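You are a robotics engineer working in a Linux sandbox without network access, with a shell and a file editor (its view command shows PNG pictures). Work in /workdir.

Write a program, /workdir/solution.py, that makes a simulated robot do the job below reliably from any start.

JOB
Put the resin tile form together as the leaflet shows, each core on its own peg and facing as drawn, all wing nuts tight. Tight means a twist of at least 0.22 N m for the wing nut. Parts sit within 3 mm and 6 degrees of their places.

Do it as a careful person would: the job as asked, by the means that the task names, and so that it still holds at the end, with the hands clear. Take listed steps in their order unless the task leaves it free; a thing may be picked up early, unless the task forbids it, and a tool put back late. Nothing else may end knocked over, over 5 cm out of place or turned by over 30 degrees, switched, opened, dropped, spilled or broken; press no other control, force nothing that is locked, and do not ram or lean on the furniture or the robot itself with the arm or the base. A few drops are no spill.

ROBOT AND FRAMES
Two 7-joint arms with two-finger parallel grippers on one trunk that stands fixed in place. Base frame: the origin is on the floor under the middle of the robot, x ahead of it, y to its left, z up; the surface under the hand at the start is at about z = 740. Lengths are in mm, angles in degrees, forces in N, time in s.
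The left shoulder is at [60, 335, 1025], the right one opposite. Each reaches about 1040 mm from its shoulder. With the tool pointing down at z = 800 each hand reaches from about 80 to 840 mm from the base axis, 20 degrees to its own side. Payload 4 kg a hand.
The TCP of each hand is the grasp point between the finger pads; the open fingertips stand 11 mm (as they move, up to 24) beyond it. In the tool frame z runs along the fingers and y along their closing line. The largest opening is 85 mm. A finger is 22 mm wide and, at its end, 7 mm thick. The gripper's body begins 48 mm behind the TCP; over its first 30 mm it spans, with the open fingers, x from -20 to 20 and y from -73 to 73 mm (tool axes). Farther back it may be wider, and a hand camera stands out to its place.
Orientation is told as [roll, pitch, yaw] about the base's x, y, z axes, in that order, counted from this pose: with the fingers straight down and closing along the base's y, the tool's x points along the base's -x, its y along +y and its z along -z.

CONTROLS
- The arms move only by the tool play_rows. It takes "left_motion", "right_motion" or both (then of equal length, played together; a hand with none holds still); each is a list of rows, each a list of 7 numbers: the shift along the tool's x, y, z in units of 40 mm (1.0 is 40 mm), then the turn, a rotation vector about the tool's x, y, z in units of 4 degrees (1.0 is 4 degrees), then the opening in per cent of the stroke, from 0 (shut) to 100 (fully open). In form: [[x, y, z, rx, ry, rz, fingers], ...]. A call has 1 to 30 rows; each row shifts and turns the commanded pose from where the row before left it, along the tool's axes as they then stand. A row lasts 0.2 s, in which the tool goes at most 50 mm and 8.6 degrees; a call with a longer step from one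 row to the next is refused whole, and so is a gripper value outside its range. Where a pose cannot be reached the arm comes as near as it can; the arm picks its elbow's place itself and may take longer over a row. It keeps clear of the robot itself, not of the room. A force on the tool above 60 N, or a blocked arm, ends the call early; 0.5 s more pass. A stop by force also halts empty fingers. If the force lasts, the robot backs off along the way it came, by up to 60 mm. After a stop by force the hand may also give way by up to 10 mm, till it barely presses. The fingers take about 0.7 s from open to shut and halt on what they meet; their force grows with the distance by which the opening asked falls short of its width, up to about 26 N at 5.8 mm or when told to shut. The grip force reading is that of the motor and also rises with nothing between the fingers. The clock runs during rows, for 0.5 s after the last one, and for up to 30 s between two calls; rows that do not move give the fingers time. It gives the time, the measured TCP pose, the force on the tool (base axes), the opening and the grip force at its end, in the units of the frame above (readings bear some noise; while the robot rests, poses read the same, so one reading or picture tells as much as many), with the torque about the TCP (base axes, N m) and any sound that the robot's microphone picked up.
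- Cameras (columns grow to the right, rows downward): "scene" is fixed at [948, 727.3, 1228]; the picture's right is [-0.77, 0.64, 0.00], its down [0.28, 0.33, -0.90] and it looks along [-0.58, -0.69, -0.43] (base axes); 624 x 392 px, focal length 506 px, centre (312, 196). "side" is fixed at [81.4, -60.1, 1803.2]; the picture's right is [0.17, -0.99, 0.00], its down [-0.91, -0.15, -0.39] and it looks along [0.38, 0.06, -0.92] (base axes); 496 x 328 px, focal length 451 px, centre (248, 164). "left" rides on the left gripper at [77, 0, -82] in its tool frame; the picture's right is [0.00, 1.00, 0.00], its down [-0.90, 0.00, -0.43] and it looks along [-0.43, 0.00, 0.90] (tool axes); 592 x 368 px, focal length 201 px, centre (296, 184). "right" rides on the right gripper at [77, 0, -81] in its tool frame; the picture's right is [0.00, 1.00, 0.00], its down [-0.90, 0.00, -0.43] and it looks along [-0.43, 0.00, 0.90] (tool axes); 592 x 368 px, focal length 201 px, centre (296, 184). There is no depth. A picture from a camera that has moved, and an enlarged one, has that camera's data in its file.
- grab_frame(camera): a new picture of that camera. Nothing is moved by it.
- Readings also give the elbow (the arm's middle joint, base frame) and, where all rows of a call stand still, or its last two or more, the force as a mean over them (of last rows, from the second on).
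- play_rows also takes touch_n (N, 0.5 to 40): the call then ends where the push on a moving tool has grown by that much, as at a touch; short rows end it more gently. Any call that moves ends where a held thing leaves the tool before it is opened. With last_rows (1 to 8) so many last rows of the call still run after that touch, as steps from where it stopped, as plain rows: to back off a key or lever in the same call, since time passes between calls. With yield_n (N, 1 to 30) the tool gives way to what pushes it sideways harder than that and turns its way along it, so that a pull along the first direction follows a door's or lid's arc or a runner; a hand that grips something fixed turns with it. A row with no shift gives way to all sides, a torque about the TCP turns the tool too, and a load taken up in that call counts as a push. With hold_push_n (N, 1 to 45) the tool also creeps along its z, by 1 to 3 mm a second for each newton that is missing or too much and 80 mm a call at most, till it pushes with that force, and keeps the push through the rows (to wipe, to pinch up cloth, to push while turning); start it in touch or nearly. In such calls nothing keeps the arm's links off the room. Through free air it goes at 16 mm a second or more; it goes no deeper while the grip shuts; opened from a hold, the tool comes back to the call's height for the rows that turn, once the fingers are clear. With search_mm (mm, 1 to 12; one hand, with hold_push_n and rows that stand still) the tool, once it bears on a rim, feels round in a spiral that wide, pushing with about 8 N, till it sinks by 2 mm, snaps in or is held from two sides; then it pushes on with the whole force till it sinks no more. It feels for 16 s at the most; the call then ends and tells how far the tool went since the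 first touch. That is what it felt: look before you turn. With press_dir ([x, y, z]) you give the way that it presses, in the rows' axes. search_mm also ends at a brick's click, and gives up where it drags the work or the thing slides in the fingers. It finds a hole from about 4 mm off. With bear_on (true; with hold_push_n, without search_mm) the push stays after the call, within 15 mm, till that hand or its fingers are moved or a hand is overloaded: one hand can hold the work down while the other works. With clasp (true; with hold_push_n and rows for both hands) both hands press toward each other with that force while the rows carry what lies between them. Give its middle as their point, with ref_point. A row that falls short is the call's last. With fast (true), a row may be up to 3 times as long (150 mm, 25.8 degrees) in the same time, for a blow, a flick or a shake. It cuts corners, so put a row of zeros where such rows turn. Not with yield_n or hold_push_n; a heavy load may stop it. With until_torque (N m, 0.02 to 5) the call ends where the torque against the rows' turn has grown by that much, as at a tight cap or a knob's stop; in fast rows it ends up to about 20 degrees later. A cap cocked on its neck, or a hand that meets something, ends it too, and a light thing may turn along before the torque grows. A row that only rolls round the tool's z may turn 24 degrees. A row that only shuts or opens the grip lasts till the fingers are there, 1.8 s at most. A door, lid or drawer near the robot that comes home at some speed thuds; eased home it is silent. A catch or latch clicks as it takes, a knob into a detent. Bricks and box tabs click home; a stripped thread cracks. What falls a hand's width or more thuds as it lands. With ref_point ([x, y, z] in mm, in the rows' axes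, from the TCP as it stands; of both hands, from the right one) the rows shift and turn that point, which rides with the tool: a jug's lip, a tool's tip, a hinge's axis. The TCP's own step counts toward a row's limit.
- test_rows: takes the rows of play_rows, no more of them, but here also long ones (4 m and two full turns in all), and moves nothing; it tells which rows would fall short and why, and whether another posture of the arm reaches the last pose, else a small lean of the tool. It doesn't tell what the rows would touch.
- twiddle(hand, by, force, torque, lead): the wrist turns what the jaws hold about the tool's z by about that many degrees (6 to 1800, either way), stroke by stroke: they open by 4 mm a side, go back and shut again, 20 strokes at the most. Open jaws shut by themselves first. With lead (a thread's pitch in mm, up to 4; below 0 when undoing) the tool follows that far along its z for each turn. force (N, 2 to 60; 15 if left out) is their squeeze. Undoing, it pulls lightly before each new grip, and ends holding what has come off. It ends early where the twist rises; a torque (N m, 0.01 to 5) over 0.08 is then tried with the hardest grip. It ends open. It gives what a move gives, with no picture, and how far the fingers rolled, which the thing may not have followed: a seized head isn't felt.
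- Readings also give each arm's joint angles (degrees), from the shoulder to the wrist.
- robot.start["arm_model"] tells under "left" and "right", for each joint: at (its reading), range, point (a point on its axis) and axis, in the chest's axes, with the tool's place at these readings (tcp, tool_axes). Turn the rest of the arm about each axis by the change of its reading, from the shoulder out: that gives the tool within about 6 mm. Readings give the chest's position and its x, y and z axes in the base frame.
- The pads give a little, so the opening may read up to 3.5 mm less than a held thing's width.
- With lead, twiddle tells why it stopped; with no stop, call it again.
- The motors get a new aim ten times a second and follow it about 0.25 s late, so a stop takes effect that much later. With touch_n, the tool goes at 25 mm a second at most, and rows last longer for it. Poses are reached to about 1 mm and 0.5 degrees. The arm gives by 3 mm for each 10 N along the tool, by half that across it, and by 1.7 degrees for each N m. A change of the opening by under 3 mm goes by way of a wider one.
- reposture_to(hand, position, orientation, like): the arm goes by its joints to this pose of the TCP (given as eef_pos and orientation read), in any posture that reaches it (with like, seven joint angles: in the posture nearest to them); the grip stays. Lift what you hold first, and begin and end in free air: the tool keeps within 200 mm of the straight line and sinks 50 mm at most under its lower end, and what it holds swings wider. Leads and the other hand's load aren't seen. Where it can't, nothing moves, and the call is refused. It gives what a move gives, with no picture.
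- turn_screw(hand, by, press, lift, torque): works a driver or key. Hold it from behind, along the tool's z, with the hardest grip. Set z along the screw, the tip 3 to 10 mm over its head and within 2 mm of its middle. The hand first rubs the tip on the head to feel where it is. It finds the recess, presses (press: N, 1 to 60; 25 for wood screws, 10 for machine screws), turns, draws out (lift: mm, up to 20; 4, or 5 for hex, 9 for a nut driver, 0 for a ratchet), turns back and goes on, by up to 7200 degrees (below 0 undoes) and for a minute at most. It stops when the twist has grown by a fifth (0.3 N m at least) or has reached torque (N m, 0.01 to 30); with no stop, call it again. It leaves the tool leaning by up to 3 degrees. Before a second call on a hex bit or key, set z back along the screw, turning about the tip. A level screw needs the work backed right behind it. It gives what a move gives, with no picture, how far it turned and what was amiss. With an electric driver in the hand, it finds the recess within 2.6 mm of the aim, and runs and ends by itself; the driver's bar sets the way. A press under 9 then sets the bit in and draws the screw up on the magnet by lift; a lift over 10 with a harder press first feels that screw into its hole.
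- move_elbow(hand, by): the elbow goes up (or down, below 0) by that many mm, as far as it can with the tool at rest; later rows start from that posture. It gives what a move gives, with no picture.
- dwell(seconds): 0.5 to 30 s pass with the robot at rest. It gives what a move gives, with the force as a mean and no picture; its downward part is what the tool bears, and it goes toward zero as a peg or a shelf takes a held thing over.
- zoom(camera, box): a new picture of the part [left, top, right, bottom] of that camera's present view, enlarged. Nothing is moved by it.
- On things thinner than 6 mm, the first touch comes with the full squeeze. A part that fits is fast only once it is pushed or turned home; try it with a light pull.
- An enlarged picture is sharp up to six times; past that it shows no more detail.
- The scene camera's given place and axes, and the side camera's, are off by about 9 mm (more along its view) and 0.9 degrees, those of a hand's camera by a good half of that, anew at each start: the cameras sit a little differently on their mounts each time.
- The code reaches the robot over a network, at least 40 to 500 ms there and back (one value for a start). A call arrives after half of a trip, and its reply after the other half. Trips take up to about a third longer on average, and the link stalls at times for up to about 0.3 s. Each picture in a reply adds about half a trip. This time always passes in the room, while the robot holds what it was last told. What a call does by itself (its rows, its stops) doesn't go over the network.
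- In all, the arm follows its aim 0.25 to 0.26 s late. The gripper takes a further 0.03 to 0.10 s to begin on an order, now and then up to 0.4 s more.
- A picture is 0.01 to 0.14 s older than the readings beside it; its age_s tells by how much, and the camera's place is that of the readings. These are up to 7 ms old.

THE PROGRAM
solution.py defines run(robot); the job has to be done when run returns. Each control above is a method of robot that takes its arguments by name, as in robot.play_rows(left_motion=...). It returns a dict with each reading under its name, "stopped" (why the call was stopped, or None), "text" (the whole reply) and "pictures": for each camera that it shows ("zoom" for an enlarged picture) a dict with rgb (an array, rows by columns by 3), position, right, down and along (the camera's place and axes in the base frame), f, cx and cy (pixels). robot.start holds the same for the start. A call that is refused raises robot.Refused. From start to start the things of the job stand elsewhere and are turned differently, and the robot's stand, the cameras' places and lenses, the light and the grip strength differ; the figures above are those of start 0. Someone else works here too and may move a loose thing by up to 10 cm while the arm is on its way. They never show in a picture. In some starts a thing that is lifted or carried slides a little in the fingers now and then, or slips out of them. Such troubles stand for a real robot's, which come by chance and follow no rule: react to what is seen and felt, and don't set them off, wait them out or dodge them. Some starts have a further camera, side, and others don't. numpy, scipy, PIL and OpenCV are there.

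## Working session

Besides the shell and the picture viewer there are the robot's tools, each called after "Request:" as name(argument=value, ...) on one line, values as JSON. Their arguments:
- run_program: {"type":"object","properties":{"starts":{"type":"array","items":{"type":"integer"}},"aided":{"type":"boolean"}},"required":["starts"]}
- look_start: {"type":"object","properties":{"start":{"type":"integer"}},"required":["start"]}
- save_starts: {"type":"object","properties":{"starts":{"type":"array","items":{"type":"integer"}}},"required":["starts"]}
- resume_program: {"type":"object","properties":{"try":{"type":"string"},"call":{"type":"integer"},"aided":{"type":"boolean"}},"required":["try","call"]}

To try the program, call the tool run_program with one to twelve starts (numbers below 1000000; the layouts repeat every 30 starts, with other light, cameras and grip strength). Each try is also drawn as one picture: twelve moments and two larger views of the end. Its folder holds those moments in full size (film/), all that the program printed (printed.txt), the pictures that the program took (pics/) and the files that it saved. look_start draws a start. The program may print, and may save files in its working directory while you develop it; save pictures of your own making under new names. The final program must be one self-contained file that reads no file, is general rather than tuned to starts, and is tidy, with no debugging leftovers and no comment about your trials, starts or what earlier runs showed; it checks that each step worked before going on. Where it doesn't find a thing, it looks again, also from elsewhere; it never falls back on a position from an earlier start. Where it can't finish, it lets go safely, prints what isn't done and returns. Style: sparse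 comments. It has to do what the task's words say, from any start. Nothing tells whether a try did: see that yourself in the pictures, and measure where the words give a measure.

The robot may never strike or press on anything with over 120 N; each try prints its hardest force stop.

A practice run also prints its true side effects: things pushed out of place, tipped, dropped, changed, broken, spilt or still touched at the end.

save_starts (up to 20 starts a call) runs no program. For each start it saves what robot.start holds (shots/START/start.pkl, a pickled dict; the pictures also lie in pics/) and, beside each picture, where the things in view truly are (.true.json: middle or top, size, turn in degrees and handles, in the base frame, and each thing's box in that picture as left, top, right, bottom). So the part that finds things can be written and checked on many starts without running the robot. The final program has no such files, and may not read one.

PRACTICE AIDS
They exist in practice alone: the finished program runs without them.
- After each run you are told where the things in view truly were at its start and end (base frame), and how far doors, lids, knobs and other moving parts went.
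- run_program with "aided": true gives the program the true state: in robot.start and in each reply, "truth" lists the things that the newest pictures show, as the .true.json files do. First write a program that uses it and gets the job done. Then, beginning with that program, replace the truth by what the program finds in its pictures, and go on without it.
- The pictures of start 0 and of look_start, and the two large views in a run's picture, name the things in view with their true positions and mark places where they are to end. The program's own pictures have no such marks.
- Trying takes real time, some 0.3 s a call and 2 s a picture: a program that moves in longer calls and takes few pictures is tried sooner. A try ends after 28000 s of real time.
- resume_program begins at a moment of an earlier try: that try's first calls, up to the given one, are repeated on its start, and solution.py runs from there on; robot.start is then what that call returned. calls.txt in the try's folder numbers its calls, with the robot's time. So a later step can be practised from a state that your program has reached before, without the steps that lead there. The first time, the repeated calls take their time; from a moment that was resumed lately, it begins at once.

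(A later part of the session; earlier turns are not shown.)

```bash
cd /workdir; cat src/f_bench.py
```

```text
# ---------------------------------------------------------------- the bench

PARTS = {LINER: 1, WALL: 2, **dict.fromkeys(CORES, 1), BAR: 2, DIVIDER: 5, NUT: 4}
SURE, LIKELY = 0.45, 0.33


def within(centre, radius):
    return lambda points, margin=0: np.linalg.norm((points - centre)[..., :2], axis=-1) < radius + margin


class Bench:
    """Knows where the things on the table are, and moves the hands among them to look."""

    def __init__(self, robot):
        self.arms = [Arm(robot, 'left'), Arm(robot, 'right')]
        self.table = Thing(TABLETOP, pose((740 - TABLE) * Z))
        self.things, self.placed, self.ghosts = [self.table], [], []
        self.plate = self.board = None
        self.safe_height = 1010

    def others(self, *things):
        return [thing for thing in self.things if thing not in things]

    def loose(self, shape):
        return [thing for thing in self.others(*self.placed) if thing.shape is shape]

    def raised(self, arm, tool, extra=0):
        extra += 0.2 * arm.held.shape.radius if arm.held else 0
        return shifted(tool, max(self.safe_height + extra - arm.lowest(tool), 0) * Z)

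    def gaps(self, arm, tools):
        obstacles = Obstacles.of(self.others(arm.held))
        gaps = obstacles.clearance(tools, arm.boxes, 15)
        if arm.held:
            gaps = np.minimum(gaps, obstacles.clearance(tools @ inverse(arm.grasp), arm.held.shape.bounds[None], 15))
        return gaps

    def lane(self, start, goal):
        """Places beside the form, so that a part is carried over it no further than need be."""
        (x0, y0, _), (x1, y1, _) = apply(inverse(self.plate.T), [start, goal])
        line = np.linspace([x0, y0], [x1, y1], 30)
        over = (np.abs(line) < [75, 160]).all(1)
        if over[0] or over.mean() * np.hypot(x1 - x0, y1 - y0) < 100:
            return []
        x = 105 if x0 > 60 and abs(y0) < 200 else -115
        return apply(self.plate.T, [[x, np.clip(y, -180, 180), 0] for y in (y0, y1)])

    def way(self, arm, goal):
        """Poses that lead to the goal above all that lies on the table, or None."""
        middle = (arm.aim[:3, 3] + goal[:3, 3]) / 2
        turns = [tool_turn(ORIGIN, lean_and_yaw(tool[:3, :3])[1]) for tool in (arm.aim, goal)]
        detours = [[]] + [[pose([x, middle[1], self.safe_height + 110], R) for R in turns] for x in (middle[0], 450)]
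        if arm.held:
            lane = self.lane(arm.load[:3, 3], (goal @ inverse(arm.grasp))[:3, 3])
            detours.insert(0, [self.raised(arm, pose(point, R)) for point, R in zip(lane, turns)])
        for detour, extra in itertools.product(detours, (0, 60)):
            start, end = self.raised(arm, arm.aim, extra), self.raised(arm, goal, extra)
            way = [start, start, *detour, end, end, goal]
            poses = arm.route(way[:-1], 25, 8)
            gaps = self.gaps(arm, poses[apart(poses, start)[0].argmin():])
            if gaps.min() > max(min(gaps[0], gaps[-1]) - 3, 0) and arm.can_follow(way):
                return way
        return None

    def travel(self, arm, goal):
        if not self.try_travel(arm, goal):
            raise Trouble(f'the {arm.name} hand finds no way')

    def try_travel(self, arm, goal):
        for other in self.arms:
            if other is not arm and not other.held and goal is not arm.home:
                self.park(other)
        way = self.way(arm, goal)
        log('travel', arm.name, P(goal), len(way or ()), v=2 if way else 1)  #dbg
        if way:
            arm.go(*way, **({} if arm.held else dict(step=60, spin=14, fast=True)))
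            log('elbow', arm.read('elbow').round(), arm.read('joint angles').round(), np.round(arm.posture(goal)[1:]), v=3)  #dbg
        return bool(way)

    def park(self, arm):
        if apart(arm.aim, arm.home)[0] > 20:
            self.travel(arm, arm.home)

    def viewpoints(self, arm, points, direction, distance, leans, yaws):
        middle = (points.min(0) + points.max(0)) / 2
        out = unit((middle - arm.shoulder) * [1, 1, 0])
        leans = np.array(leans) @ [np.cross(out, Z), out]
        R = tool_turn(leans[:, None], arm.side * np.array(yaws))[:, :, None, None]
        sights = unit(unit(direction) + [ORIGIN, X / 4, -X / 4, Y / 4, -Y / 4, out / 2, -Z])
        ranges = np.array([1, 1.2, 1.45, 1.8])
        tools = pose(middle - distance * ranges[:, None] * sights[:, None] - R @ arm.mount[:3, 3], R)
        costs = (np.linalg.norm(leans, axis=1)[:, None, None, None] / 25 + angle(sights, direction)[:, None] / 7
                 + 6 * np.log(ranges) + 3 * arm.framing(tools, points) + arm.strain(tools)
                 + np.abs(arm.posture(tools)[3] - arm.twist) / 90 + 2 * (apart(arm.aim, arm.home)[0] < 20))
        costs[arm.lowest(tools) < self.safe_height] = np.inf
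        order = np.argsort(costs, axis=None)[:min(300, np.isfinite(costs).sum())]
        tools, costs = tools.reshape(-1, 4, 4)[order], costs.ravel()[order]
        return [(cost, arm, tool) for cost, tool, gap in zip(costs, tools, self.gaps(arm, tools)) if gap >= 15]

    def look(self, points, direction, distance, arms=None, leans=None, yaws=range(0, 360, 15)):
        """Brings a hand's camera to where it sees the points along about this direction; returns that arm."""
        leans = leans or list(itertools.product((-15, 0, 20, 40), (-20, 0, 20)))
        options = [option for arm in arms or self.arms
                   for option in self.viewpoints(arm, points, direction, distance, leans, yaws)]
        for _, arm, tool in sorted(options, key=lambda option: option[0])[:60:6]:
            if self.try_travel(arm, tool):
                return arm
        log('no view', points.mean(0), len(options))  #dbg
        return None

    def views(self, points, *how, **options):
        arm = self.look(points, *how, **options)
        return [arm.picture(points)] if arm else []

    def find_plate(self):
        level = self.table.centre[2]
        for x, y, arm in itertools.product((575, 475, 675), (0, 150, -150), self.arms):
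            views = self.views(box_corners((x - 175, y - 250, level), (x + 175, y + 250, level)), 0.2 * X - Z, 380, [arm])
            for found in search(PLATE, views, within(np.array([x, y, 0]), 300), [level + MAT], effort=2)[:1]:
                log('plate', P(found.T), found.score, pic=(views, [found]))  #dbg
                if found.score > 0.68:
                    return found
        raise Trouble('the base plate is nowhere to be seen')

    def find_leaflet(self):
        """Returns the leaflet and where its plan puts the cores."""
        points = apply(self.board.T, box_corners((190, -260, TABLE), (400, 260, 130)))
        for aside, arm in itertools.product((0, 0.3, -0.3), self.arms):
            for view in self.views(points, [0.75, aside, -1], 480, [arm]):
                leaflet = fit_leaflet(view, self.board.T)
                close = arm.picture(apply(leaflet.T, PLAN + box_corners((-90, -55, 0), (90, 55, 0))))
                leaflet = fit(LEAFLET, leaflet.T, [view, close], (), (1.5,), 10 * LEVEL)
                log('leaflet', P(leaflet.T), leaflet.score, pic=([view, close], [leaflet]))  #dbg
                goals = read_plan(close, leaflet.T)
                if len(goals) == len(CORES):
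                    return leaflet, goals
        raise Trouble('the leaflet cannot be read')

    def calibrate(self):
        points, sightings = apply(self.plate.T, box_corners((-75, -150, 0), (75, 150, 0))), []
        for arm in self.arms:
            out = unit((self.plate.centre - arm.shoulder) * [1, 1, 0])
            for lean, roll, yaw, ahead, aside in ((0, 0, 0, 0.1, 0), (15, -20, 30, 0.4, -0.3), (25, 20, 90, 0.4, 0.3),
                                                  (5, -20, 170, 0.1, -0.3), (30, 0, 200, 0.3, 0)):
                for view in self.views(points, ahead * out + aside * np.cross(Z, out) - Z, 260, [arm],
                                       [(lean, roll), (lean + 15, roll)], range(yaw - 45, yaw + 46, 15)):
                    found = search(PLATE, [view], within(self.plate.centre, 25), [self.plate.centre[2] + MAT], count=3)
                    sightings += [(view, plate.T) for plate in found[:1] if plate.score > 0.6
                                  and apart(plate.T, self.plate.T)[1] < 8]
        if min(sum(view.arm is arm for view, _ in sightings) for arm in self.arms) < 3:
            raise Trouble('the base plate is not seen well enough')
        self.plate.T = calibrate(sightings, self.arms)
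        log('calibrated', len(sightings), P(self.plate.T), [P(arm.mount_error) for arm in self.arms])  #dbg
        log('resid', np.std([fit(PLATE, self.plate.T, [v]).centre - self.plate.centre for v, _ in sightings], 0))  #dbg

    def set_up(self):
        """Finds all that is needed; returns where the leaflet puts the cores."""
        self.plate = self.find_plate()
        self.board = Thing(BOARD, self.plate.T @ pose(R=turn(180 * Z * (self.plate.T[0, 0] < 0))))
        self.things += [self.plate, self.board]
        for arm in self.arms:
            arm.limit = arm.side * self.board.centre[1] + 650
        leaflet, goals = self.find_leaflet()
        self.things.append(leaflet)
        self.safe_height = self.plate.centre[2] + 80
        rough = self.plate.T
        self.calibrate()
        leaflet.T, self.board.T = (self.plate.T @ inverse(rough) @ thing.T for thing in (leaflet, self.board))
        self.table.T = self.board.T
        self.safe_height = self.plate.centre[2] + 75
        views = self.scan(0)
        self.board.T = self.table.T = fit(BOARD, self.board.T, views, [self.plate], (4, 2, 1), FLAT).T
        leaflet.T = fit(LEAFLET, leaflet.T, views, (), (4, 2, 1), LEVEL).T
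        log('board', P(self.board.T), P(leaflet.T))  #dbg
        for shape in PARTS:
            self.discover(shape, views, LIKELY)
        return goals

    def scan(self, slant):
        """Overlapping views of the whole work space."""
        views = []
        for y in range(520, -521, -130):
            for x in (90, -90)[::1 if y % 260 else -1]:
                points = apply(self.board.T, box_corners((x - 150, y - 140, MAT), (x + 150, y + 140, MAT)))
                views += self.views(points, [0.1 - x / 600, slant, -1], 330, [self.arms[int(points[:, 1].mean() < 0)]])
        keep('scan', views, self)  #dbg
        return views

    def on_table(self, points, margin=0):
        x, y, z = np.moveaxis(apply(inverse(self.board.T), points), -1, 0)
        return (x > TABLE_FRONT - margin) & (x < 280 + margin) & (np.abs(y) < 640) & (z > TABLE - 2) & (z < 80)

    def floors(self, centre=None):
        """The heights at which things may lie, the parts in the form included if it is near."""
        near = centre is not None and np.linalg.norm(centre - self.plate.centre) < 220
        tops = {round(thing.corners[:, 2].max() - self.plate.centre[2]) for thing in self.placed if thing.shape is not NUT}
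        return self.plate.centre[2] + np.array([TABLE, MAT, -8] + [0, *tops] * bool(near))

    def plausible(self, found, others):
        """Whether a pose lies on something, and in nothing."""
        inner = apply(found.T, np.vstack([found.shape.inside, found.shape.inside.mean(0)]))
        depth = min(solid.depth(apply(inverse(other.T), inner)).min() for other in others for solid in other.shape.solids)
        twin = any(np.linalg.norm(found.centre - other.centre) < 10 for other in others if other.shape is found.shape)
        return depth > -5 and not twin and self.on_table(found.centre) and supported(found.shape, found.T[None], others)[0]

    def missing(self, shape):
        return PARTS[shape] - sum(thing.shape is shape for thing in self.things)

    def discover(self, shape, views, least):
        """Adds the missing parts of a shape that the views show."""
        missing = None
        while self.missing(shape) not in (0, missing):
            missing = self.missing(shape)
            candidates = search(shape, views, self.on_table, self.floors(), self.things, 2 * missing + 4, 0.5, 10)
            for found in sorted(candidates, key=lambda found: -found.evidence * found.score ** 2):
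                haunted = any(ghost.shape is shape and apart(ghost.T, found.T)[0] < 15 for ghost in self.ghosts)
                log('candidate', shape.name, P(found.T), found.score, found.evidence, self.plausible(found, self.things), v=2)  #dbg
                if self.missing(shape) and found.score > least + 0.2 * haunted and self.plausible(found, self.things):
                    self.things.append(found)
                    log('found', shape.name, P(found.T), found.score, found.evidence)  #dbg

    def close_views(self, thing, spread):
        """Views from two sides of where the thing may be."""
        shape = thing.shape
        axis = turn(random.uniform(-30, 30) * Z) @ (0.45 * Y)
        if shape in CORES and abs(thing.T[2, 2]) < 0.7:
            axis = 0.9 * unit(thing.T[:3, 2] * [1, 1, 0])
        elif shape.radius > 30:
            axis = 0.45 * unit(np.cross(Z, thing.T[:3, 0]) + 0.01 * Y)
        points = apply(thing.T, box_corners(*(shape.bounds + [[-spread], [spread]])))
        if spread > 50:
            half = np.array([1, 1, 0]) * (spread + min(shape.radius, 60)) + 20 * Z
            points, axis = box_corners(thing.centre - half, thing.centre + half), 0.3 * unit(axis)
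        views = []
        for sense in (1, -1):
            arm = self.look(points, sense * axis - Z, 175 + 0.4 * np.ptp(points, axis=0).max())
            if arm:
                views += [arm.picture(points)] if spread > 50 else arm.pictures(shape, thing.T, spread)
        return views

    def settled(self, found, views, others):
        """The pose put flat on a floor, if the views bear that out."""
        T = nearest_rest(found.shape, found.T)[0]
        drops = self.floors(found.centre) + 0.3 - apply(T, found.shape.corners)[:, 2].min()
        flats = [fit(found.shape, shifted(T, drop * Z), views, others, (1 + abs(drop) / 3, 1), FLAT)
                 for drop in drops if abs(drop) < 10 and apart(T, found.T)[1] < 9]
        log('settle', apart(T, found.T)[1], found.score, [flat.score for flat in flats], v=2)  #dbg
        return max([found, *flats], key=lambda one: one.score * (0.9 if one is found else 1))

    def on_studs(self, centre, views):
        """The likeliest poses of a nut on a stud near this point."""
        seats = apply(self.plate.T, [(x, y, NUT_SEAT + up) for x, y in STUDS for up in range(0, 15, 2)])
        poses = pose(seats[within(centre, 30)(seats), None], spins(Z, 36)[:18]).reshape(-1, 4, 4)
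        return likeliest(NUT, poses, [(view, NUT.sketch) for view in views], 1.5, 3) if len(poses) else []

    def locate(self, thing, spread):
        """Looks for the thing about where it should be; returns whether it is there."""
        shape, others, views = thing.shape, self.others(thing), self.close_views(thing, spread)
        least, found = LIKELY if spread > 50 else SURE, []
        for effort in (1, 3) if views else ():
            found += search(shape, views, within(thing.centre, 2.2 * spread), self.floors(thing.centre), others, 4,
                            effort * (1 + spread / 100))
            starts = [thing.T] + [one.T @ pose(R=FLIPS[1]) for one in found[:1]]
            starts += list(self.on_studs(thing.centre, views)) if shape is NUT else []
            found += [fit(shape, T, views, others, (1,)) for T in starts]
            found = sorted((one for one in found if self.plausible(one, others)), key=lambda one: -one.evidence)
            found[:1] = [self.settled(one, views, others) for one in found[:1]]
            log('locate', shape.name, spread, [f'{f.score:.2f}/{f.evidence:.0f}' for f in found], v=2)  #dbg
            if found and found[0].score > least + 0.15:
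                break
        best = found[0] if found else Thing(shape, thing.T)
        if best.score > least:
            before = thing.T  #dbg
            thing.adopt(best)
            thing.views = views
            log('located', shape.name, P(thing.T), thing.score, 'moved', apart(before, thing.T), truth(thing), pic=(views, [thing], others))  #dbg
        else:  #dbg
            log('NOT located', shape.name, spread, best.score, pic=(views, [best], others))  #dbg
        return best.score > least

    def inspect(self, thing):
        before = thing.T
        if not self.locate(thing, 14) and not (self.locate(thing, 115) and self.locate(thing, 14)):
            self.things.remove(thing)
            self.ghosts.append(thing)
            raise Trouble(f'a {thing.shape.name} is not where it was')
        distance, turned = thing.offset(before)
        if distance > 12 or turned > 25:
            self.locate(thing, 14)

    def measure_form(self, *parts):
        """Measures again where the plate lies, which is loose in its frame, and these parts on it."""
        points = apply(self.plate.T, box_corners((-65, -145, 0), (65, 145, 45)))
        views = [view for sense in (1, -1) for view in self.views(points, [0.15, 0.4 * sense, -1], 270)]
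        plate = fit(PLATE, self.plate.T, views, self.others(self.plate), (1.5, 1), FLAT)
        log('form', P(inverse(self.plate.T) @ plate.T), plate.score, pic=(views, [plate], self.others(self.plate)))  #dbg
        if plate.score > SURE:
            for thing in self.placed:
                thing.T = plate.T @ inverse(self.plate.T) @ thing.T
            self.plate.T = plate.T
        for thing in parts:
            thing.adopt(fit(thing.shape, thing.T, views, self.others(thing), (1,), FLAT))
            log(' part', thing.shape.name, P(inverse(self.plate.T) @ thing.T), thing.score)  #dbg
```

```bash
cd /workdir; cat src/g_hands.py
```

```text
# ---------------------------------------------------------------- handling

STANDOFF = 40


class Handler(Bench):
    """Takes things up and puts them down."""

    def __init__(self, robot):
        super().__init__(robot)
        self.shunned, self.doubted = [], False

    def planner(self, thing):
        return Planner(thing, self.others(thing), self.board.T, self.arms, self.shunned)

    def opening(self, thing, tool, width):
        """The widest useful opening for which there is room."""
        obstacles = Obstacles.of(self.others(thing))
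        gap = next((gap for gap in (8, 5) if obstacles.gripper_clearance(tool[None], width, gap)[0] > 2), GAP)
        return min(width + 2 * gap, 85)

    def pick(self, thing, plan):
        arm, shape, others = plan.arm, thing.shape, self.others(thing)
        tool = thing.T @ plan.grasp @ plan.slant
        arm.opening = self.opening(thing, tool, plan.width)
        self.shunned.append(tool)
        self.travel(arm, tool @ pose(-STANDOFF * Z))
        views = arm.pictures(shape, thing.T, 10)
        T = fit(shape, thing.T, thing.views + views, others, (1,), FLAT).T
        score = rate(shape, T[None], in_sight(shape, T, views, others), 0.7)[0][0]
        log('last look', score, apart(T, thing.T), truth(Thing(shape, T)), pic=(views, [Thing(shape, T)], others))  #dbg
        self.doubted = score < 0.3 and not self.doubted
        if self.doubted:
            self.shunned.pop()
            raise Trouble('it seems to have been moved')
        if score >= 0.3:
            thing.T = T
        self.take_hold(arm, thing, plan)
        self.shunned.pop()
        self.lift(arm, 15)

    def lift(self, arm, height):
        if not arm.lift(height):
            self.release(arm)
            raise Trouble('it is stuck')

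    def take_hold(self, arm, thing, plan):
        tool, opening = thing.T @ plan.grasp @ plan.slant, arm.opening
        growth = fingertip(plan.width) - fingertip(opening)
        skimming = thing.toppled and arm.lowest(tool @ pose(growth * Z)) - thing.corners[:, 2].min() < 1.5
        near = [*range(20, 6, -4), 6, 4.5, 3, 1.5, 0, *(np.arange(-1, -5.5 - growth, -1) if skimming else [0])]
        if arm.feel(tool, -tool[:3, 2], range(STANDOFF - 3, 21, -3), near, 4):
            log('touched at', skimming, P(inverse(tool) @ arm.tool), F(arm))  #dbg
            if (inverse(tool) @ arm.tool)[2, 3] < -5:
                arm.withdraw(STANDOFF)
                raise Trouble('the fingers met something')
            arm.withdraw(growth + 0.7)
        arm.grip(0)
        miss = inverse(tool) @ arm.tool
        log('gripped', arm.width, plan.width, P(miss), F(arm))  #dbg
        if not plan.width - 4.5 < arm.width < plan.width + 2:
            arm.grip(opening)
            arm.withdraw(STANDOFF)
            raise Trouble('the fingers did not close on it')
        arm.held, arm.span = thing, plan.width
        arm.grasp = plan.grasp @ pose(miss[:3, 3] * [1, 0, 1], turn(turn_vector(miss[:3, :3]) * Y))

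    def check_grasp(self, arm):
        """Measures how the thing lies between the fingers, where it may have slid or turned."""
        shape = arm.held.shape
        if arm.width < arm.span / 3:
            raise Trouble('the fingers are empty')
        views = arm.pictures(shape, arm.load, 10)
        tool = views[0].tool
        T, axes = tool @ inverse(arm.grasp), np.kron(np.eye(2), tool[:3, :3])
        firm, free = (axes @ np.diag([k, 30, k, 30, k, 30]) @ axes.T for k in (3, 0.01))
        found = fit(shape, T, views, (), (0.8,), firm)
        slides = np.array(list(itertools.product(range(-9, 10, 3), [0], range(-3, 13, 3), range(-8, 9))))
        pads = tool @ pose((fingertip(arm.span) - 6) * Z)
        slides = pose(slides[:, :3], turn(slides[:, 3:] * Y * min(200 / shape.radius, 6)))
        poses, sights = pads @ slides @ inverse(pads) @ T, [(view, shape.sketch) for view in views]
        poses = align(poses[np.argsort(-rate(shape, poses, sights, 1.5)[0])[:60]], sights, (2, 1.5, 1, 1, 0.7), free)
        slid = max([fit(shape, start, views, (), (1,), free)
                    for start in [T, *distinct(shape, poses, rate(shape, poses, sights, 0.7)[0], 4, 1.5)]],
                   key=lambda one: one.evidence)
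        log('in hand', arm.width, found.score, D(tool, T, found.T), '| slid', slid.score, D(tool, T, slid.T), truth(Thing(shape, T), tool), pic=(views, [found, slid]))  #dbg
        if slid.score > max(found.score + 0.07, 0.35) and slid.evidence > found.evidence:
            found = slid
        if found.score > 0.25:
            arm.grasp = inverse(found.T) @ tool
        arm.held.T = arm.load

    def bring(self, arm, targets):
        """Carries the held thing to above the best target; returns the plan for it, as the thing then lies in the hand."""
        planner = self.planner(arm.held)
        plan = planner.onward(arm, targets(planner))
        if plan.arm:
            self.travel(arm, self.raised(arm, plan.target @ arm.grasp))
        self.check_grasp(arm)
        return planner.onward(arm, targets(planner))

    def lower(self, arm, target, entry, force, beyond):
        """Lowers the held thing, slowly where it may touch; returns by how much it stopped short."""
        tool = target @ arm.grasp
        self.travel(arm, shifted(tool, (entry + 20) * Z))
        slow = np.arange(entry + 4, max(entry - 4, 3), -1.2)
        near = [*slow, *np.arange(entry - 4, 3, -4), *np.arange(3, -beyond - 0.1, -1), -beyond]
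        touched = arm.feel(tool, Z, entry + np.array([17, 14, 11, 8, 6, 5]), near, force)
        log('lowered', touched, 'at', P(inverse(target) @ arm.load), F(arm))  #dbg
        return arm.load[2, 3] - target[2, 3]

    def release(self, arm):
        thing, arm.held = arm.held, None
        thing.T = arm.load
        arm.grip(self.opening(thing, arm.tool, max(arm.span, arm.width)))
        arm.withdraw(STANDOFF)

    def put_down(self, arm):
        thing = arm.held
        thing.moves += 1
        plan = self.bring(arm, Planner.rest_targets)
        if not plan.arm:
            raise Trouble('there is no place to put it down')
        log('put down', P(inverse(self.board.T) @ plan.target), P(plan.target @ arm.grasp), plan.cost)  #dbg
        self.lower(arm, plan.target, 8, 3, 1)
        self.release(arm)
        thing.T = self.fallen(thing)

    def let_go(self, arm):
        """Sets a held thing down on whatever is below it."""
        if arm.held:
            arm.go(shifted(arm.aim, (self.board.centre[2] + TABLE - arm.lowest(arm.aim)) * Z), step=4, touch_n=3)
            self.release(arm)

    def fallen(self, thing):
        """Where a thing that was let go probably lies."""
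        T = nearest_rest(thing.shape, thing.T)[0]
        return shifted(T, (self.board.centre[2] + MAT - apply(T, thing.shape.corners)[:, 2].min()) * Z)

    def hand_over(self, giver):
        """Passes the held thing to the other hand, which takes it so that it can hold it upright."""
        thing, taker = giver.held, next(arm for arm in self.arms if arm is not giver)
        self.travel(giver, self.raised(giver, giver.aim))
        self.check_grasp(giver)
        for tool, plan in self.planner(thing).meetings(giver, taker):
            if self.try_travel(giver, tool):
                break
        else:
            return giver
        self.check_grasp(giver)
        taker.opening = min(plan.width + 16, 85)
        standoff = thing.T @ plan.grasp @ pose(-STANDOFF * Z)
        way = [standoff @ pose(-90 * Z), standoff]
        log('meeting', P(thing.T), P(tool), P(standoff), plan.cost, P(plan.grasp))  #dbg
        if not taker.can_follow([*way, thing.T @ plan.grasp]):
            log('cannot meet', taker.last)  #dbg
            self.shunned.append(tool)
            return giver
        taker.go(*way)
        thing.views = giver.pictures(thing.shape, thing.T, 10) + taker.pictures(thing.shape, thing.T, 10)
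        seen = fit(thing.shape, thing.T, thing.views, [view.fingers for view in thing.views], stiffness=10 * LOOSE)
        log('meeting seen', seen.score, apart(seen.T, thing.T), pic=(thing.views, [seen]))  #dbg
        thing.T = seen.T
        try:
            self.take_hold(taker, thing, plan)
        except Trouble:
            taker.go(way[0], taker.home)
            raise
        giver.held = None
        giver.grip(min(giver.span + 24, 85))
        giver.go(giver.aim @ pose(-130 * Z), giver.home)
        return taker

    def drag(self, thing):
        """Slides a thing that cannot be gripped where it lies into the open, with the fingertips pressed on it."""
        plan, shift = self.planner(thing).slide()
        if not plan.arm:
            raise Trouble('it can be neither gripped nor slid')
        arm, tool = plan.arm, thing.T @ plan.grasp
        log('drag', P(tool), shift, plan.cost)  #dbg
        arm.opening = 0
        self.travel(arm, shifted(tool, 25 * Z))
        if arm.feel(tool, Z, [22, 18, 14], range(12, -9, -2), 3):
            rows = arm.rows(arm.route([shifted(arm.aim, shift)], 3, 8))
            arm.play(rows, hold_push_n=6, press_dir=[float(v) for v in -tool[2, :3]])
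            log('dragged', P(arm.tool), F(arm))  #dbg
            thing.T = shifted(thing.T, shift)
        arm.go(shifted(arm.aim, STANDOFF * Z))

    def recover(self):
        """After trouble: puts down what a hand still holds, and notes where anything else may have fallen."""
        for arm in self.arms:
            if arm.held:
                arm.grip(0)
                if arm.width < arm.span / 3:
                    arm.held.T = arm.load
                    arm.held.T, arm.held = self.fallen(arm.held), None
                else:
                    self.put_down(arm)
```

```bash
cd /workdir; cat src/h_job.py src/z_debug.py
```

```text
# ---------------------------------------------------------------- the job

ATTEMPTS = 20
HUB, PAST_WINGS = 15, 45
TIGHT = 0.36


class Assembly(Handler):
    def goals(self, thing, place, arm=None):
        """The poses in which the thing may go to its place, and the kind of turn that each is."""
        shape = thing.shape
        if len(thing.tried) >= shape.keys:
            thing.tried.clear()
            thing.misses += 1
        turns = np.array(spins(Z, 12)) if shape is NUT else shape.symmetries
        goals, kinds = self.plate.T @ place @ pose(R=turns), np.arange(len(turns)) % shape.keys
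        wanted = ~np.isin(kinds, list(thing.tried))
        if shape is NUT and arm:
            wanted &= np.abs(arm.posture(goals @ arm.grasp)[3] + 70) < 35
        return goals[wanted], kinds[wanted]

    def sits(self, thing, place, tolerance):
        T = inverse(self.plate.T @ place) @ thing.T
        if thing.shape is NUT:
            return np.hypot(*T[:2, 3]) < tolerance and -3 < T[2, 3] < 14 and angle(T[:3, 2], Z) < 12
        distance, turned = thing.offset(self.plate.T @ place)
        return distance < tolerance and turned < min(5, 250 / thing.shape.radius)

    def choose(self, shape, place, attempt):
        """A loose part of this shape; first of all one that is on the plate already."""
        if not self.loose(shape):
            self.discover(shape, self.scan(0.25 * (-1) ** attempt), LIKELY - 0.005 * attempt)
        if not self.loose(shape):
            raise Trouble('it is nowhere to be seen')

        def rank(thing):
            x, y, z = apply(inverse(self.plate.T), thing.centre)
            return (thing.score < SURE, not (abs(x) < 70 and abs(y) < 150 and z > 0), thing.moves == 0,
                    np.hypot(x - place[0, 3], y - place[1, 3]))
        return min(self.loose(shape), key=rank)

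    def insert(self, arm, goal, entry):
        """Returns whether the held thing went all the way down."""
        thing = arm.held
        short = self.lower(arm, goal, entry, 2.5 if thing.shape.radius > 40 else 4, 2.5)
        if thing.shape is NUT:
            return self.start_thread(arm, goal, short)
        may_search = short < entry - 5 or (thing.shape is not WALL and (thing.shape.keys == 1 or thing.misses))
        if short > 1.5 and may_search:
            arm.feel_for_hole()
            short = arm.load[2, 3] - goal[2, 3]
            log('searched', P(inverse(goal) @ arm.load), F(arm), arm.reading['stopped'])  #dbg
        if short < 1.5 and thing.shape is ROUND:
            self.centre_turn(arm, goal)
        return short < 1.5

    def centre_turn(self, arm, goal):
        """Turns a core that looks the same all round to the middle of the play on its peg."""
        start, ends = arm.tool, []
        for sense in (1, -1):
            arm.spin(goal[:3, 3], 22 * sense, 1.5, until_torque=0.06)
            ends.append(turn_vector(arm.tool[:3, :3] @ start[:3, :3].T)[2])
        log('play', ends)  #dbg
        arm.spin(goal[:3, 3], (ends[0] - ends[1]) / 2, 3)

    def start_thread(self, arm, goal, short):
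        """Turns the nut under light pressure till it is down over the stud's tip."""
        for searching in (False, True):
            if searching:
                arm.feel_for_hole()
                log('searched', P(inverse(goal) @ arm.load), F(arm), arm.reading['stopped'])  #dbg
            arm.spin(arm.load[:3, 3], -90, 8, hold_push_n=4, until_torque=0.15)
            log('thread', P(inverse(goal) @ arm.load), F(arm), arm.reading['stopped'])  #dbg
            if arm.load[2, 3] - goal[2, 3] < 10.5:
                return True
        return False

    def seat(self, arm, place, entry):
        """Brings the held thing to its place; returns whether it was then seen to sit there."""
        thing, shape = arm.held, arm.held.shape
        for _ in range(shape.keys + 2):
            goals, kinds = self.goals(thing, place, arm)
            plan = self.bring(arm, lambda planner: planner.goal_targets(goals))
            if not plan.arm:
                break
            log('goal', plan.choice, plan.cost, P(plan.target @ arm.grasp))  #dbg
            if self.insert(arm, plan.target, entry):
                self.release(arm)
                views = arm.pictures(shape, thing.T, 8)
                start = thing.T if shape is NUT else plan.target
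                seen = fit(shape, start, views, self.others(thing), (1.5, 1), FLAT)
                log('confirm', seen.score, P(inverse(plan.target) @ seen.T), truth(seen), pic=(views, [seen], self.others(thing)))  #dbg
                thing.T = seen.T if seen.score > 0.5 else thing.T
                return seen.score > 0.5 and self.sits(thing, place, 1.8)
            thing.tried.add(kinds[plan.choice])
            self.lift(arm, entry + 10 + plan.target[2, 3] - arm.load[2, 3])
        self.put_down(arm)
        self.measure_form()
        return False

    def attempt(self, thing, place, entry):
        """Brings a thing to its place, or nearer to where that can be done; returns whether it sits."""
        self.inspect(thing)
        if self.sits(thing, place, 2.7):
            return True
        plan = self.planner(thing).plan(self.goals(thing, place)[0])
        if not plan.arm:
            self.drag(thing)
            return False
        log('plan', plan.arm.name, plan.cost, plan.choice, 'grasp', P(plan.grasp), plan.width, 'tool', P(thing.T @ plan.grasp @ plan.slant))  #dbg
        self.pick(thing, plan)
        arm = plan.arm
        if plan.choice is None:
            if nearest_rest(thing.shape, plan.target)[1] > 10 and (thing.shape is WALL or thing.moves > 1):
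                arm = self.hand_over(arm)
            self.put_down(arm)
            return False
        return self.seat(arm, place, entry)

    def install(self, shape, place, entry):
        """entry is how far above its place a part first meets its pegs, studs or grooves."""
        self.shunned.clear()
        for attempt in range(ATTEMPTS):
            log('=====', shape.name, place[:3, 3], attempt)  #dbg
            try:
                self.recover()
                thing = self.choose(shape, place, attempt)
                if self.attempt(thing, place, entry) and (shape is not NUT or self.tighten(thing, place)):
                    self.placed.append(thing)
                    return
            except Trouble as trouble:
                print(f'{shape.name}: {trouble}; trying again')
        raise Trouble(f'a {shape.name} could not be put in its place')

    def tighten(self, nut, place):
        """Screws down a nut that is on its stud; returns whether it is down and tight."""
        seat = (self.plate.T @ place)[:3, 3]
        centre = seat + (fingertip(HUB) - 6.5) * Z
        arm = min(self.arms, key=lambda arm: arm.reach(pose(centre, tool_turn(ORIGIN, np.arange(0, 360, 30)))).min()
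                  + (apart(arm.aim, arm.home)[0] < 20))
        wings = np.degrees(np.arctan2(nut.T[1, 0], nut.T[0, 0]))
        arm.opening, tight = PAST_WINGS, False
        for stroke in range(30):
            tools = pose(centre, tool_turn(ORIGIN, wings + np.array([0, 180])))
            tool = tools[np.abs(arm.posture(tools)[3] + 70).argmin()]
            if stroke:
                arm.go(tool, spin=23, fast=True)
            else:
                self.travel(arm, shifted(tool, 30 * Z))
                if arm.feel(tool, Z, range(27, 14, -3), range(12, -1, -3), 4):
                    break
            idle = arm.torque
            arm.grip(0)
            if abs(arm.width - HUB) > 4:
                log('hub missed', arm.width)  #dbg
                break
            if arm.screw(180, 15, until_torque=0.14):
                tight = self.torque_up(arm, idle)
            log('stroke', stroke, arm.twist, arm.width, P(inverse(self.plate.T @ place) @ arm.tool), F(arm), arm.read('elbow').round())  #dbg
            wings = lean_and_yaw(arm.tool[:3, :3])[1]
            arm.grip(PAST_WINGS)
            if tight:
                break
        arm.grip(PAST_WINGS)
        arm.withdraw(STANDOFF)
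        nut.T = pose(seat, turn(wings * Z))
        self.inspect(nut)
        log('nut', tight, P(inverse(self.plate.T @ place) @ nut.T))  #dbg
        return tight and np.linalg.norm(nut.centre - seat) < 2.8

    def torque_up(self, arm, idle):
        """Turns on slowly; returns whether the nut then stands still under the full twist."""
        for _ in range(5):
            before, room = arm.tool, 165 - arm.twist
            if room < 8:
                break
            stopped = arm.screw(min(room, 58), 2, until_torque=max(TIGHT + idle - arm.torque, 0.2))
            log(' slow', arm.twist, lean_and_yaw(arm.tool[:3, :3])[1], arm.width, stopped, idle, F(arm))  #dbg
            if stopped and apart(before, arm.tool)[1] < 3:
                return True
        return False

    def steps(self, cores):
        """The leaflet's steps in their order: shape, place and entry height of each part."""
        yield LINER, pose(4 * Z, turn(90 * Z)), 18
        self.measure_form()
        for side in (1, -1):
            yield WALL, pose([36 * side, 0, 17], turn(90 * side * Z)), STUD_TOP
        walls = self.placed[-2:]
        self.measure_form(*walls)
        for groove in GROOVES:
            a, b = (apply(inverse(self.plate.T) @ wall.T, [[groove, 0, 0], [-groove, 0, 0]]) for wall in walls)
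            a, b = (ends[np.abs(ends[:, 1] - groove).argmin()] for ends in (a, b))
            yield DIVIDER, pose((a + b) / 2 * [1, 1, 0] + 21 * Z, turn(swing(X, (a - b) * [1, 1, 0]))), 26
        self.measure_form()
        for core, place in cores.items():
            yield core, place, 10
        self.measure_form()
        for side in (1, -1):
            yield BAR, pose([0, 117 * side, 39]), 23
        self.measure_form()
        for x, y in STUDS:
            yield NUT, pose([x, y, NUT_SEAT]), 13

    def clear(self):
        """Lets go of everything and takes the hands away."""
        steps = [functools.partial(step, arm) for step in (self.let_go, self.park) for arm in self.arms]
        for step in (self.recover, self.recover, *steps):
            try:
                step()
            except Trouble as trouble:
                print(f'While clearing the hands: {trouble}')

    def report(self):
        missing = collections.Counter(PARTS) - collections.Counter(thing.shape for thing in self.placed)
        parts = ', '.join(f'{count} x {shape.name}' for shape, count in missing.items())
        print(f'Not done: {parts}.' if missing else 'The form is put together and the wing nuts are tight.')


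def run(robot):
    assembly = Assembly(robot)
    try:
        for step in assembly.steps(assembly.set_up()):
            assembly.install(*step)
    except (Trouble, robot.Refused) as trouble:
        print(f'Stopped: {trouble}')
    assembly.clear()
    assembly.report()

# ---- debug
import os, pickle, time, sys
LEVEL_V = 2
CLOCK = {'t': 0.0, 'n': 0, 'truth': [], 'pics': 0, 't0': time.time(), 'calls': 0}
np.set_printoptions(precision=2, suppress=True, linewidth=250)
LOGF = open('log.txt', 'w')
NAMES = {'floor liner': LINER, 'grooved wall': WALL, 'clamp bar': BAR, 'divider': DIVIDER, 'wing nut': NUT, 'red triangle core': TRIANGLE, 'green round core': ROUND, 'yellow diamond core': DIAMOND, 'blue cross core': CROSS}
def fmt(a):
    if isinstance(a, (float, np.floating)): return f'{a:.2f}'
    if isinstance(a, (tuple, list)): return '(' + ' '.join(fmt(x) for x in a) + ')'
    if isinstance(a, np.ndarray): return '[' + ' '.join(fmt(x) for x in a) + ']' if a.ndim else fmt(float(a))
    return str(a)
def V3(v, d=1): return '[' + ' '.join(f'{x:.{d}f}' for x in v) + ']'
def P(T):
    R = T[:3, :3]
    if R[2, 2] < -0.3:
        lean, yaw = lean_and_yaw(R); return f'{V3(T[:3, 3])}v{V3(lean[:2], 0)}{yaw:.0f}'
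    lean = swing(Z, R[:, 2]); L = turn(-lean) @ R
    return f'{V3(T[:3, 3])}^{V3(lean[:2])}{np.degrees(np.arctan2(L[1, 0], L[0, 0])):.1f}'
def D(tool, A, B):
    R = tool[:3, :3]; return V3(R.T @ (B[:3, 3] - A[:3, 3])) + V3(R.T @ turn_vector(B[:3, :3] @ A[:3, :3].T))
def F(arm): return 'F' + V3(arm.read('ft_force')) + 'T' + V3(arm.read('wrist_torque'), 2)
def truth(thing, tool=None):
    ts = [t for t in CLOCK['truth'] if NAMES.get(t['name']) is thing.shape]
    if not ts: return ''
    t = min(ts, key=lambda t: np.linalg.norm(t['centre'] - thing.centre)); d = t['centre'] - thing.centre
    return f"true{V3(d if tool is None else tool[:3, :3].T @ d)}y{t['yaw']:.0f}t{t['tilt']}"
def overlay(view, things, others):
    im = view.rgb.copy()
    for k, t in enumerate(things):
        for v, e in in_sight(t.shape, t.T, [view], others):
            m = view.match(e, t.T[None]); uv = view.project(apply(t.T, e[:, 0]))
            for p, w, c in zip(uv, m.weight[0], m.credit(0.5)[0]):
                if w > 0: cv2.circle(im, tuple(int(x) for x in np.rint(p)), 1, ((0, 255, 255) if c > 0.5 else (255, 0, 255)) if k == 0 else (255, 255, 0), -1 if k == 0 else 1)
    return im
def pack(v): return dict(jpg=cv2.imencode('.png', v.rgb)[1], f=v.f, middle=v.middle, tool=v.tool, arm=v.arm.name, mount=v.arm.mount, error=v.arm.mount_error, w=v.fingers.shape.bounds[1, 1])
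def log(*a, v=1, pic=None, **k):
    tag = ''
    if pic and pic[0]:
        CLOCK['n'] += 1; tag = f" #{CLOCK['n']}"
        ims = [overlay(view, pic[1], pic[2] if len(pic) > 2 else ()) for view in pic[0][:4]]
        cv2.imwrite(f"d{CLOCK['n']:03d}.jpg", np.hstack(ims)[..., ::-1], [1, 88])
        if KEEP: pickle.dump(dict(what=a[0], views=[pack(x) for x in pic[0]], things=[(t.shape.name, t.T) for t in pic[1]], others=[(t.shape.name, t.T) for t in (pic[2] if len(pic) > 2 else ())], truth=CLOCK['truth']), open(f"d{CLOCK['n']:03d}.pkl", 'wb'))
    print(f"{CLOCK['t']:.0f} {'  ' * (v - 1)}" + ' '.join(fmt(x) for x in a) + tag, file=LOGF, flush=True)
def keep(name, views, bench):
    CLOCK['n'] += 1
    pickle.dump(dict(views=[pack(x) for x in views], others=[(t.shape.name, t.T) for t in bench.things], truth=CLOCK['start']), open(f"{name}{CLOCK['n']:03d}.pkl", 'wb'))
_print = print
def print(*a, **k):
    if 'file' not in k: log('PRINT', *a)
    if 'file' in k or 'trying again' not in str(a[0]): _print(*a, **k)
class Spy:
    def __init__(s, robot):
        s.r, s.start, s.Refused = robot, robot.start, robot.Refused; CLOCK['start'] = robot.start.get('truth', [])
    def __getattr__(s, name):
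        def call(**k):
            t0 = time.time(); r = getattr(s.r, name)(**k); CLOCK['calls'] += 1; CLOCK[name] = CLOCK.get(name, 0) + time.time() - t0
            if 't' in r: CLOCK['t'] = r['t']
            if r.get('truth'): CLOCK['truth'] = r['truth']
            if r.get('stopped'): log('stop', f"call {CLOCK['calls']}", r['stopped'][:170], v=2)
            for key in r:
                if 'sound' in key or 'heard' in key or 'microphone' in key: log('SOUND', r[key])
            return r
        return call
KEEP = True
_run = run
def run(robot):
    import traceback
    try: MAIN(Spy(robot))
    except Exception:
        log(traceback.format_exc()); _print(traceback.format_exc()[-900:])
    log('END real', time.time() - CLOCK['t0'], 'calls', CLOCK['calls'], 'cpu', time.process_time(), {k: round(CLOCK.get(k, 0)) for k in ('play_rows', 'test_rows', 'zoom')})
MAIN = _run
```

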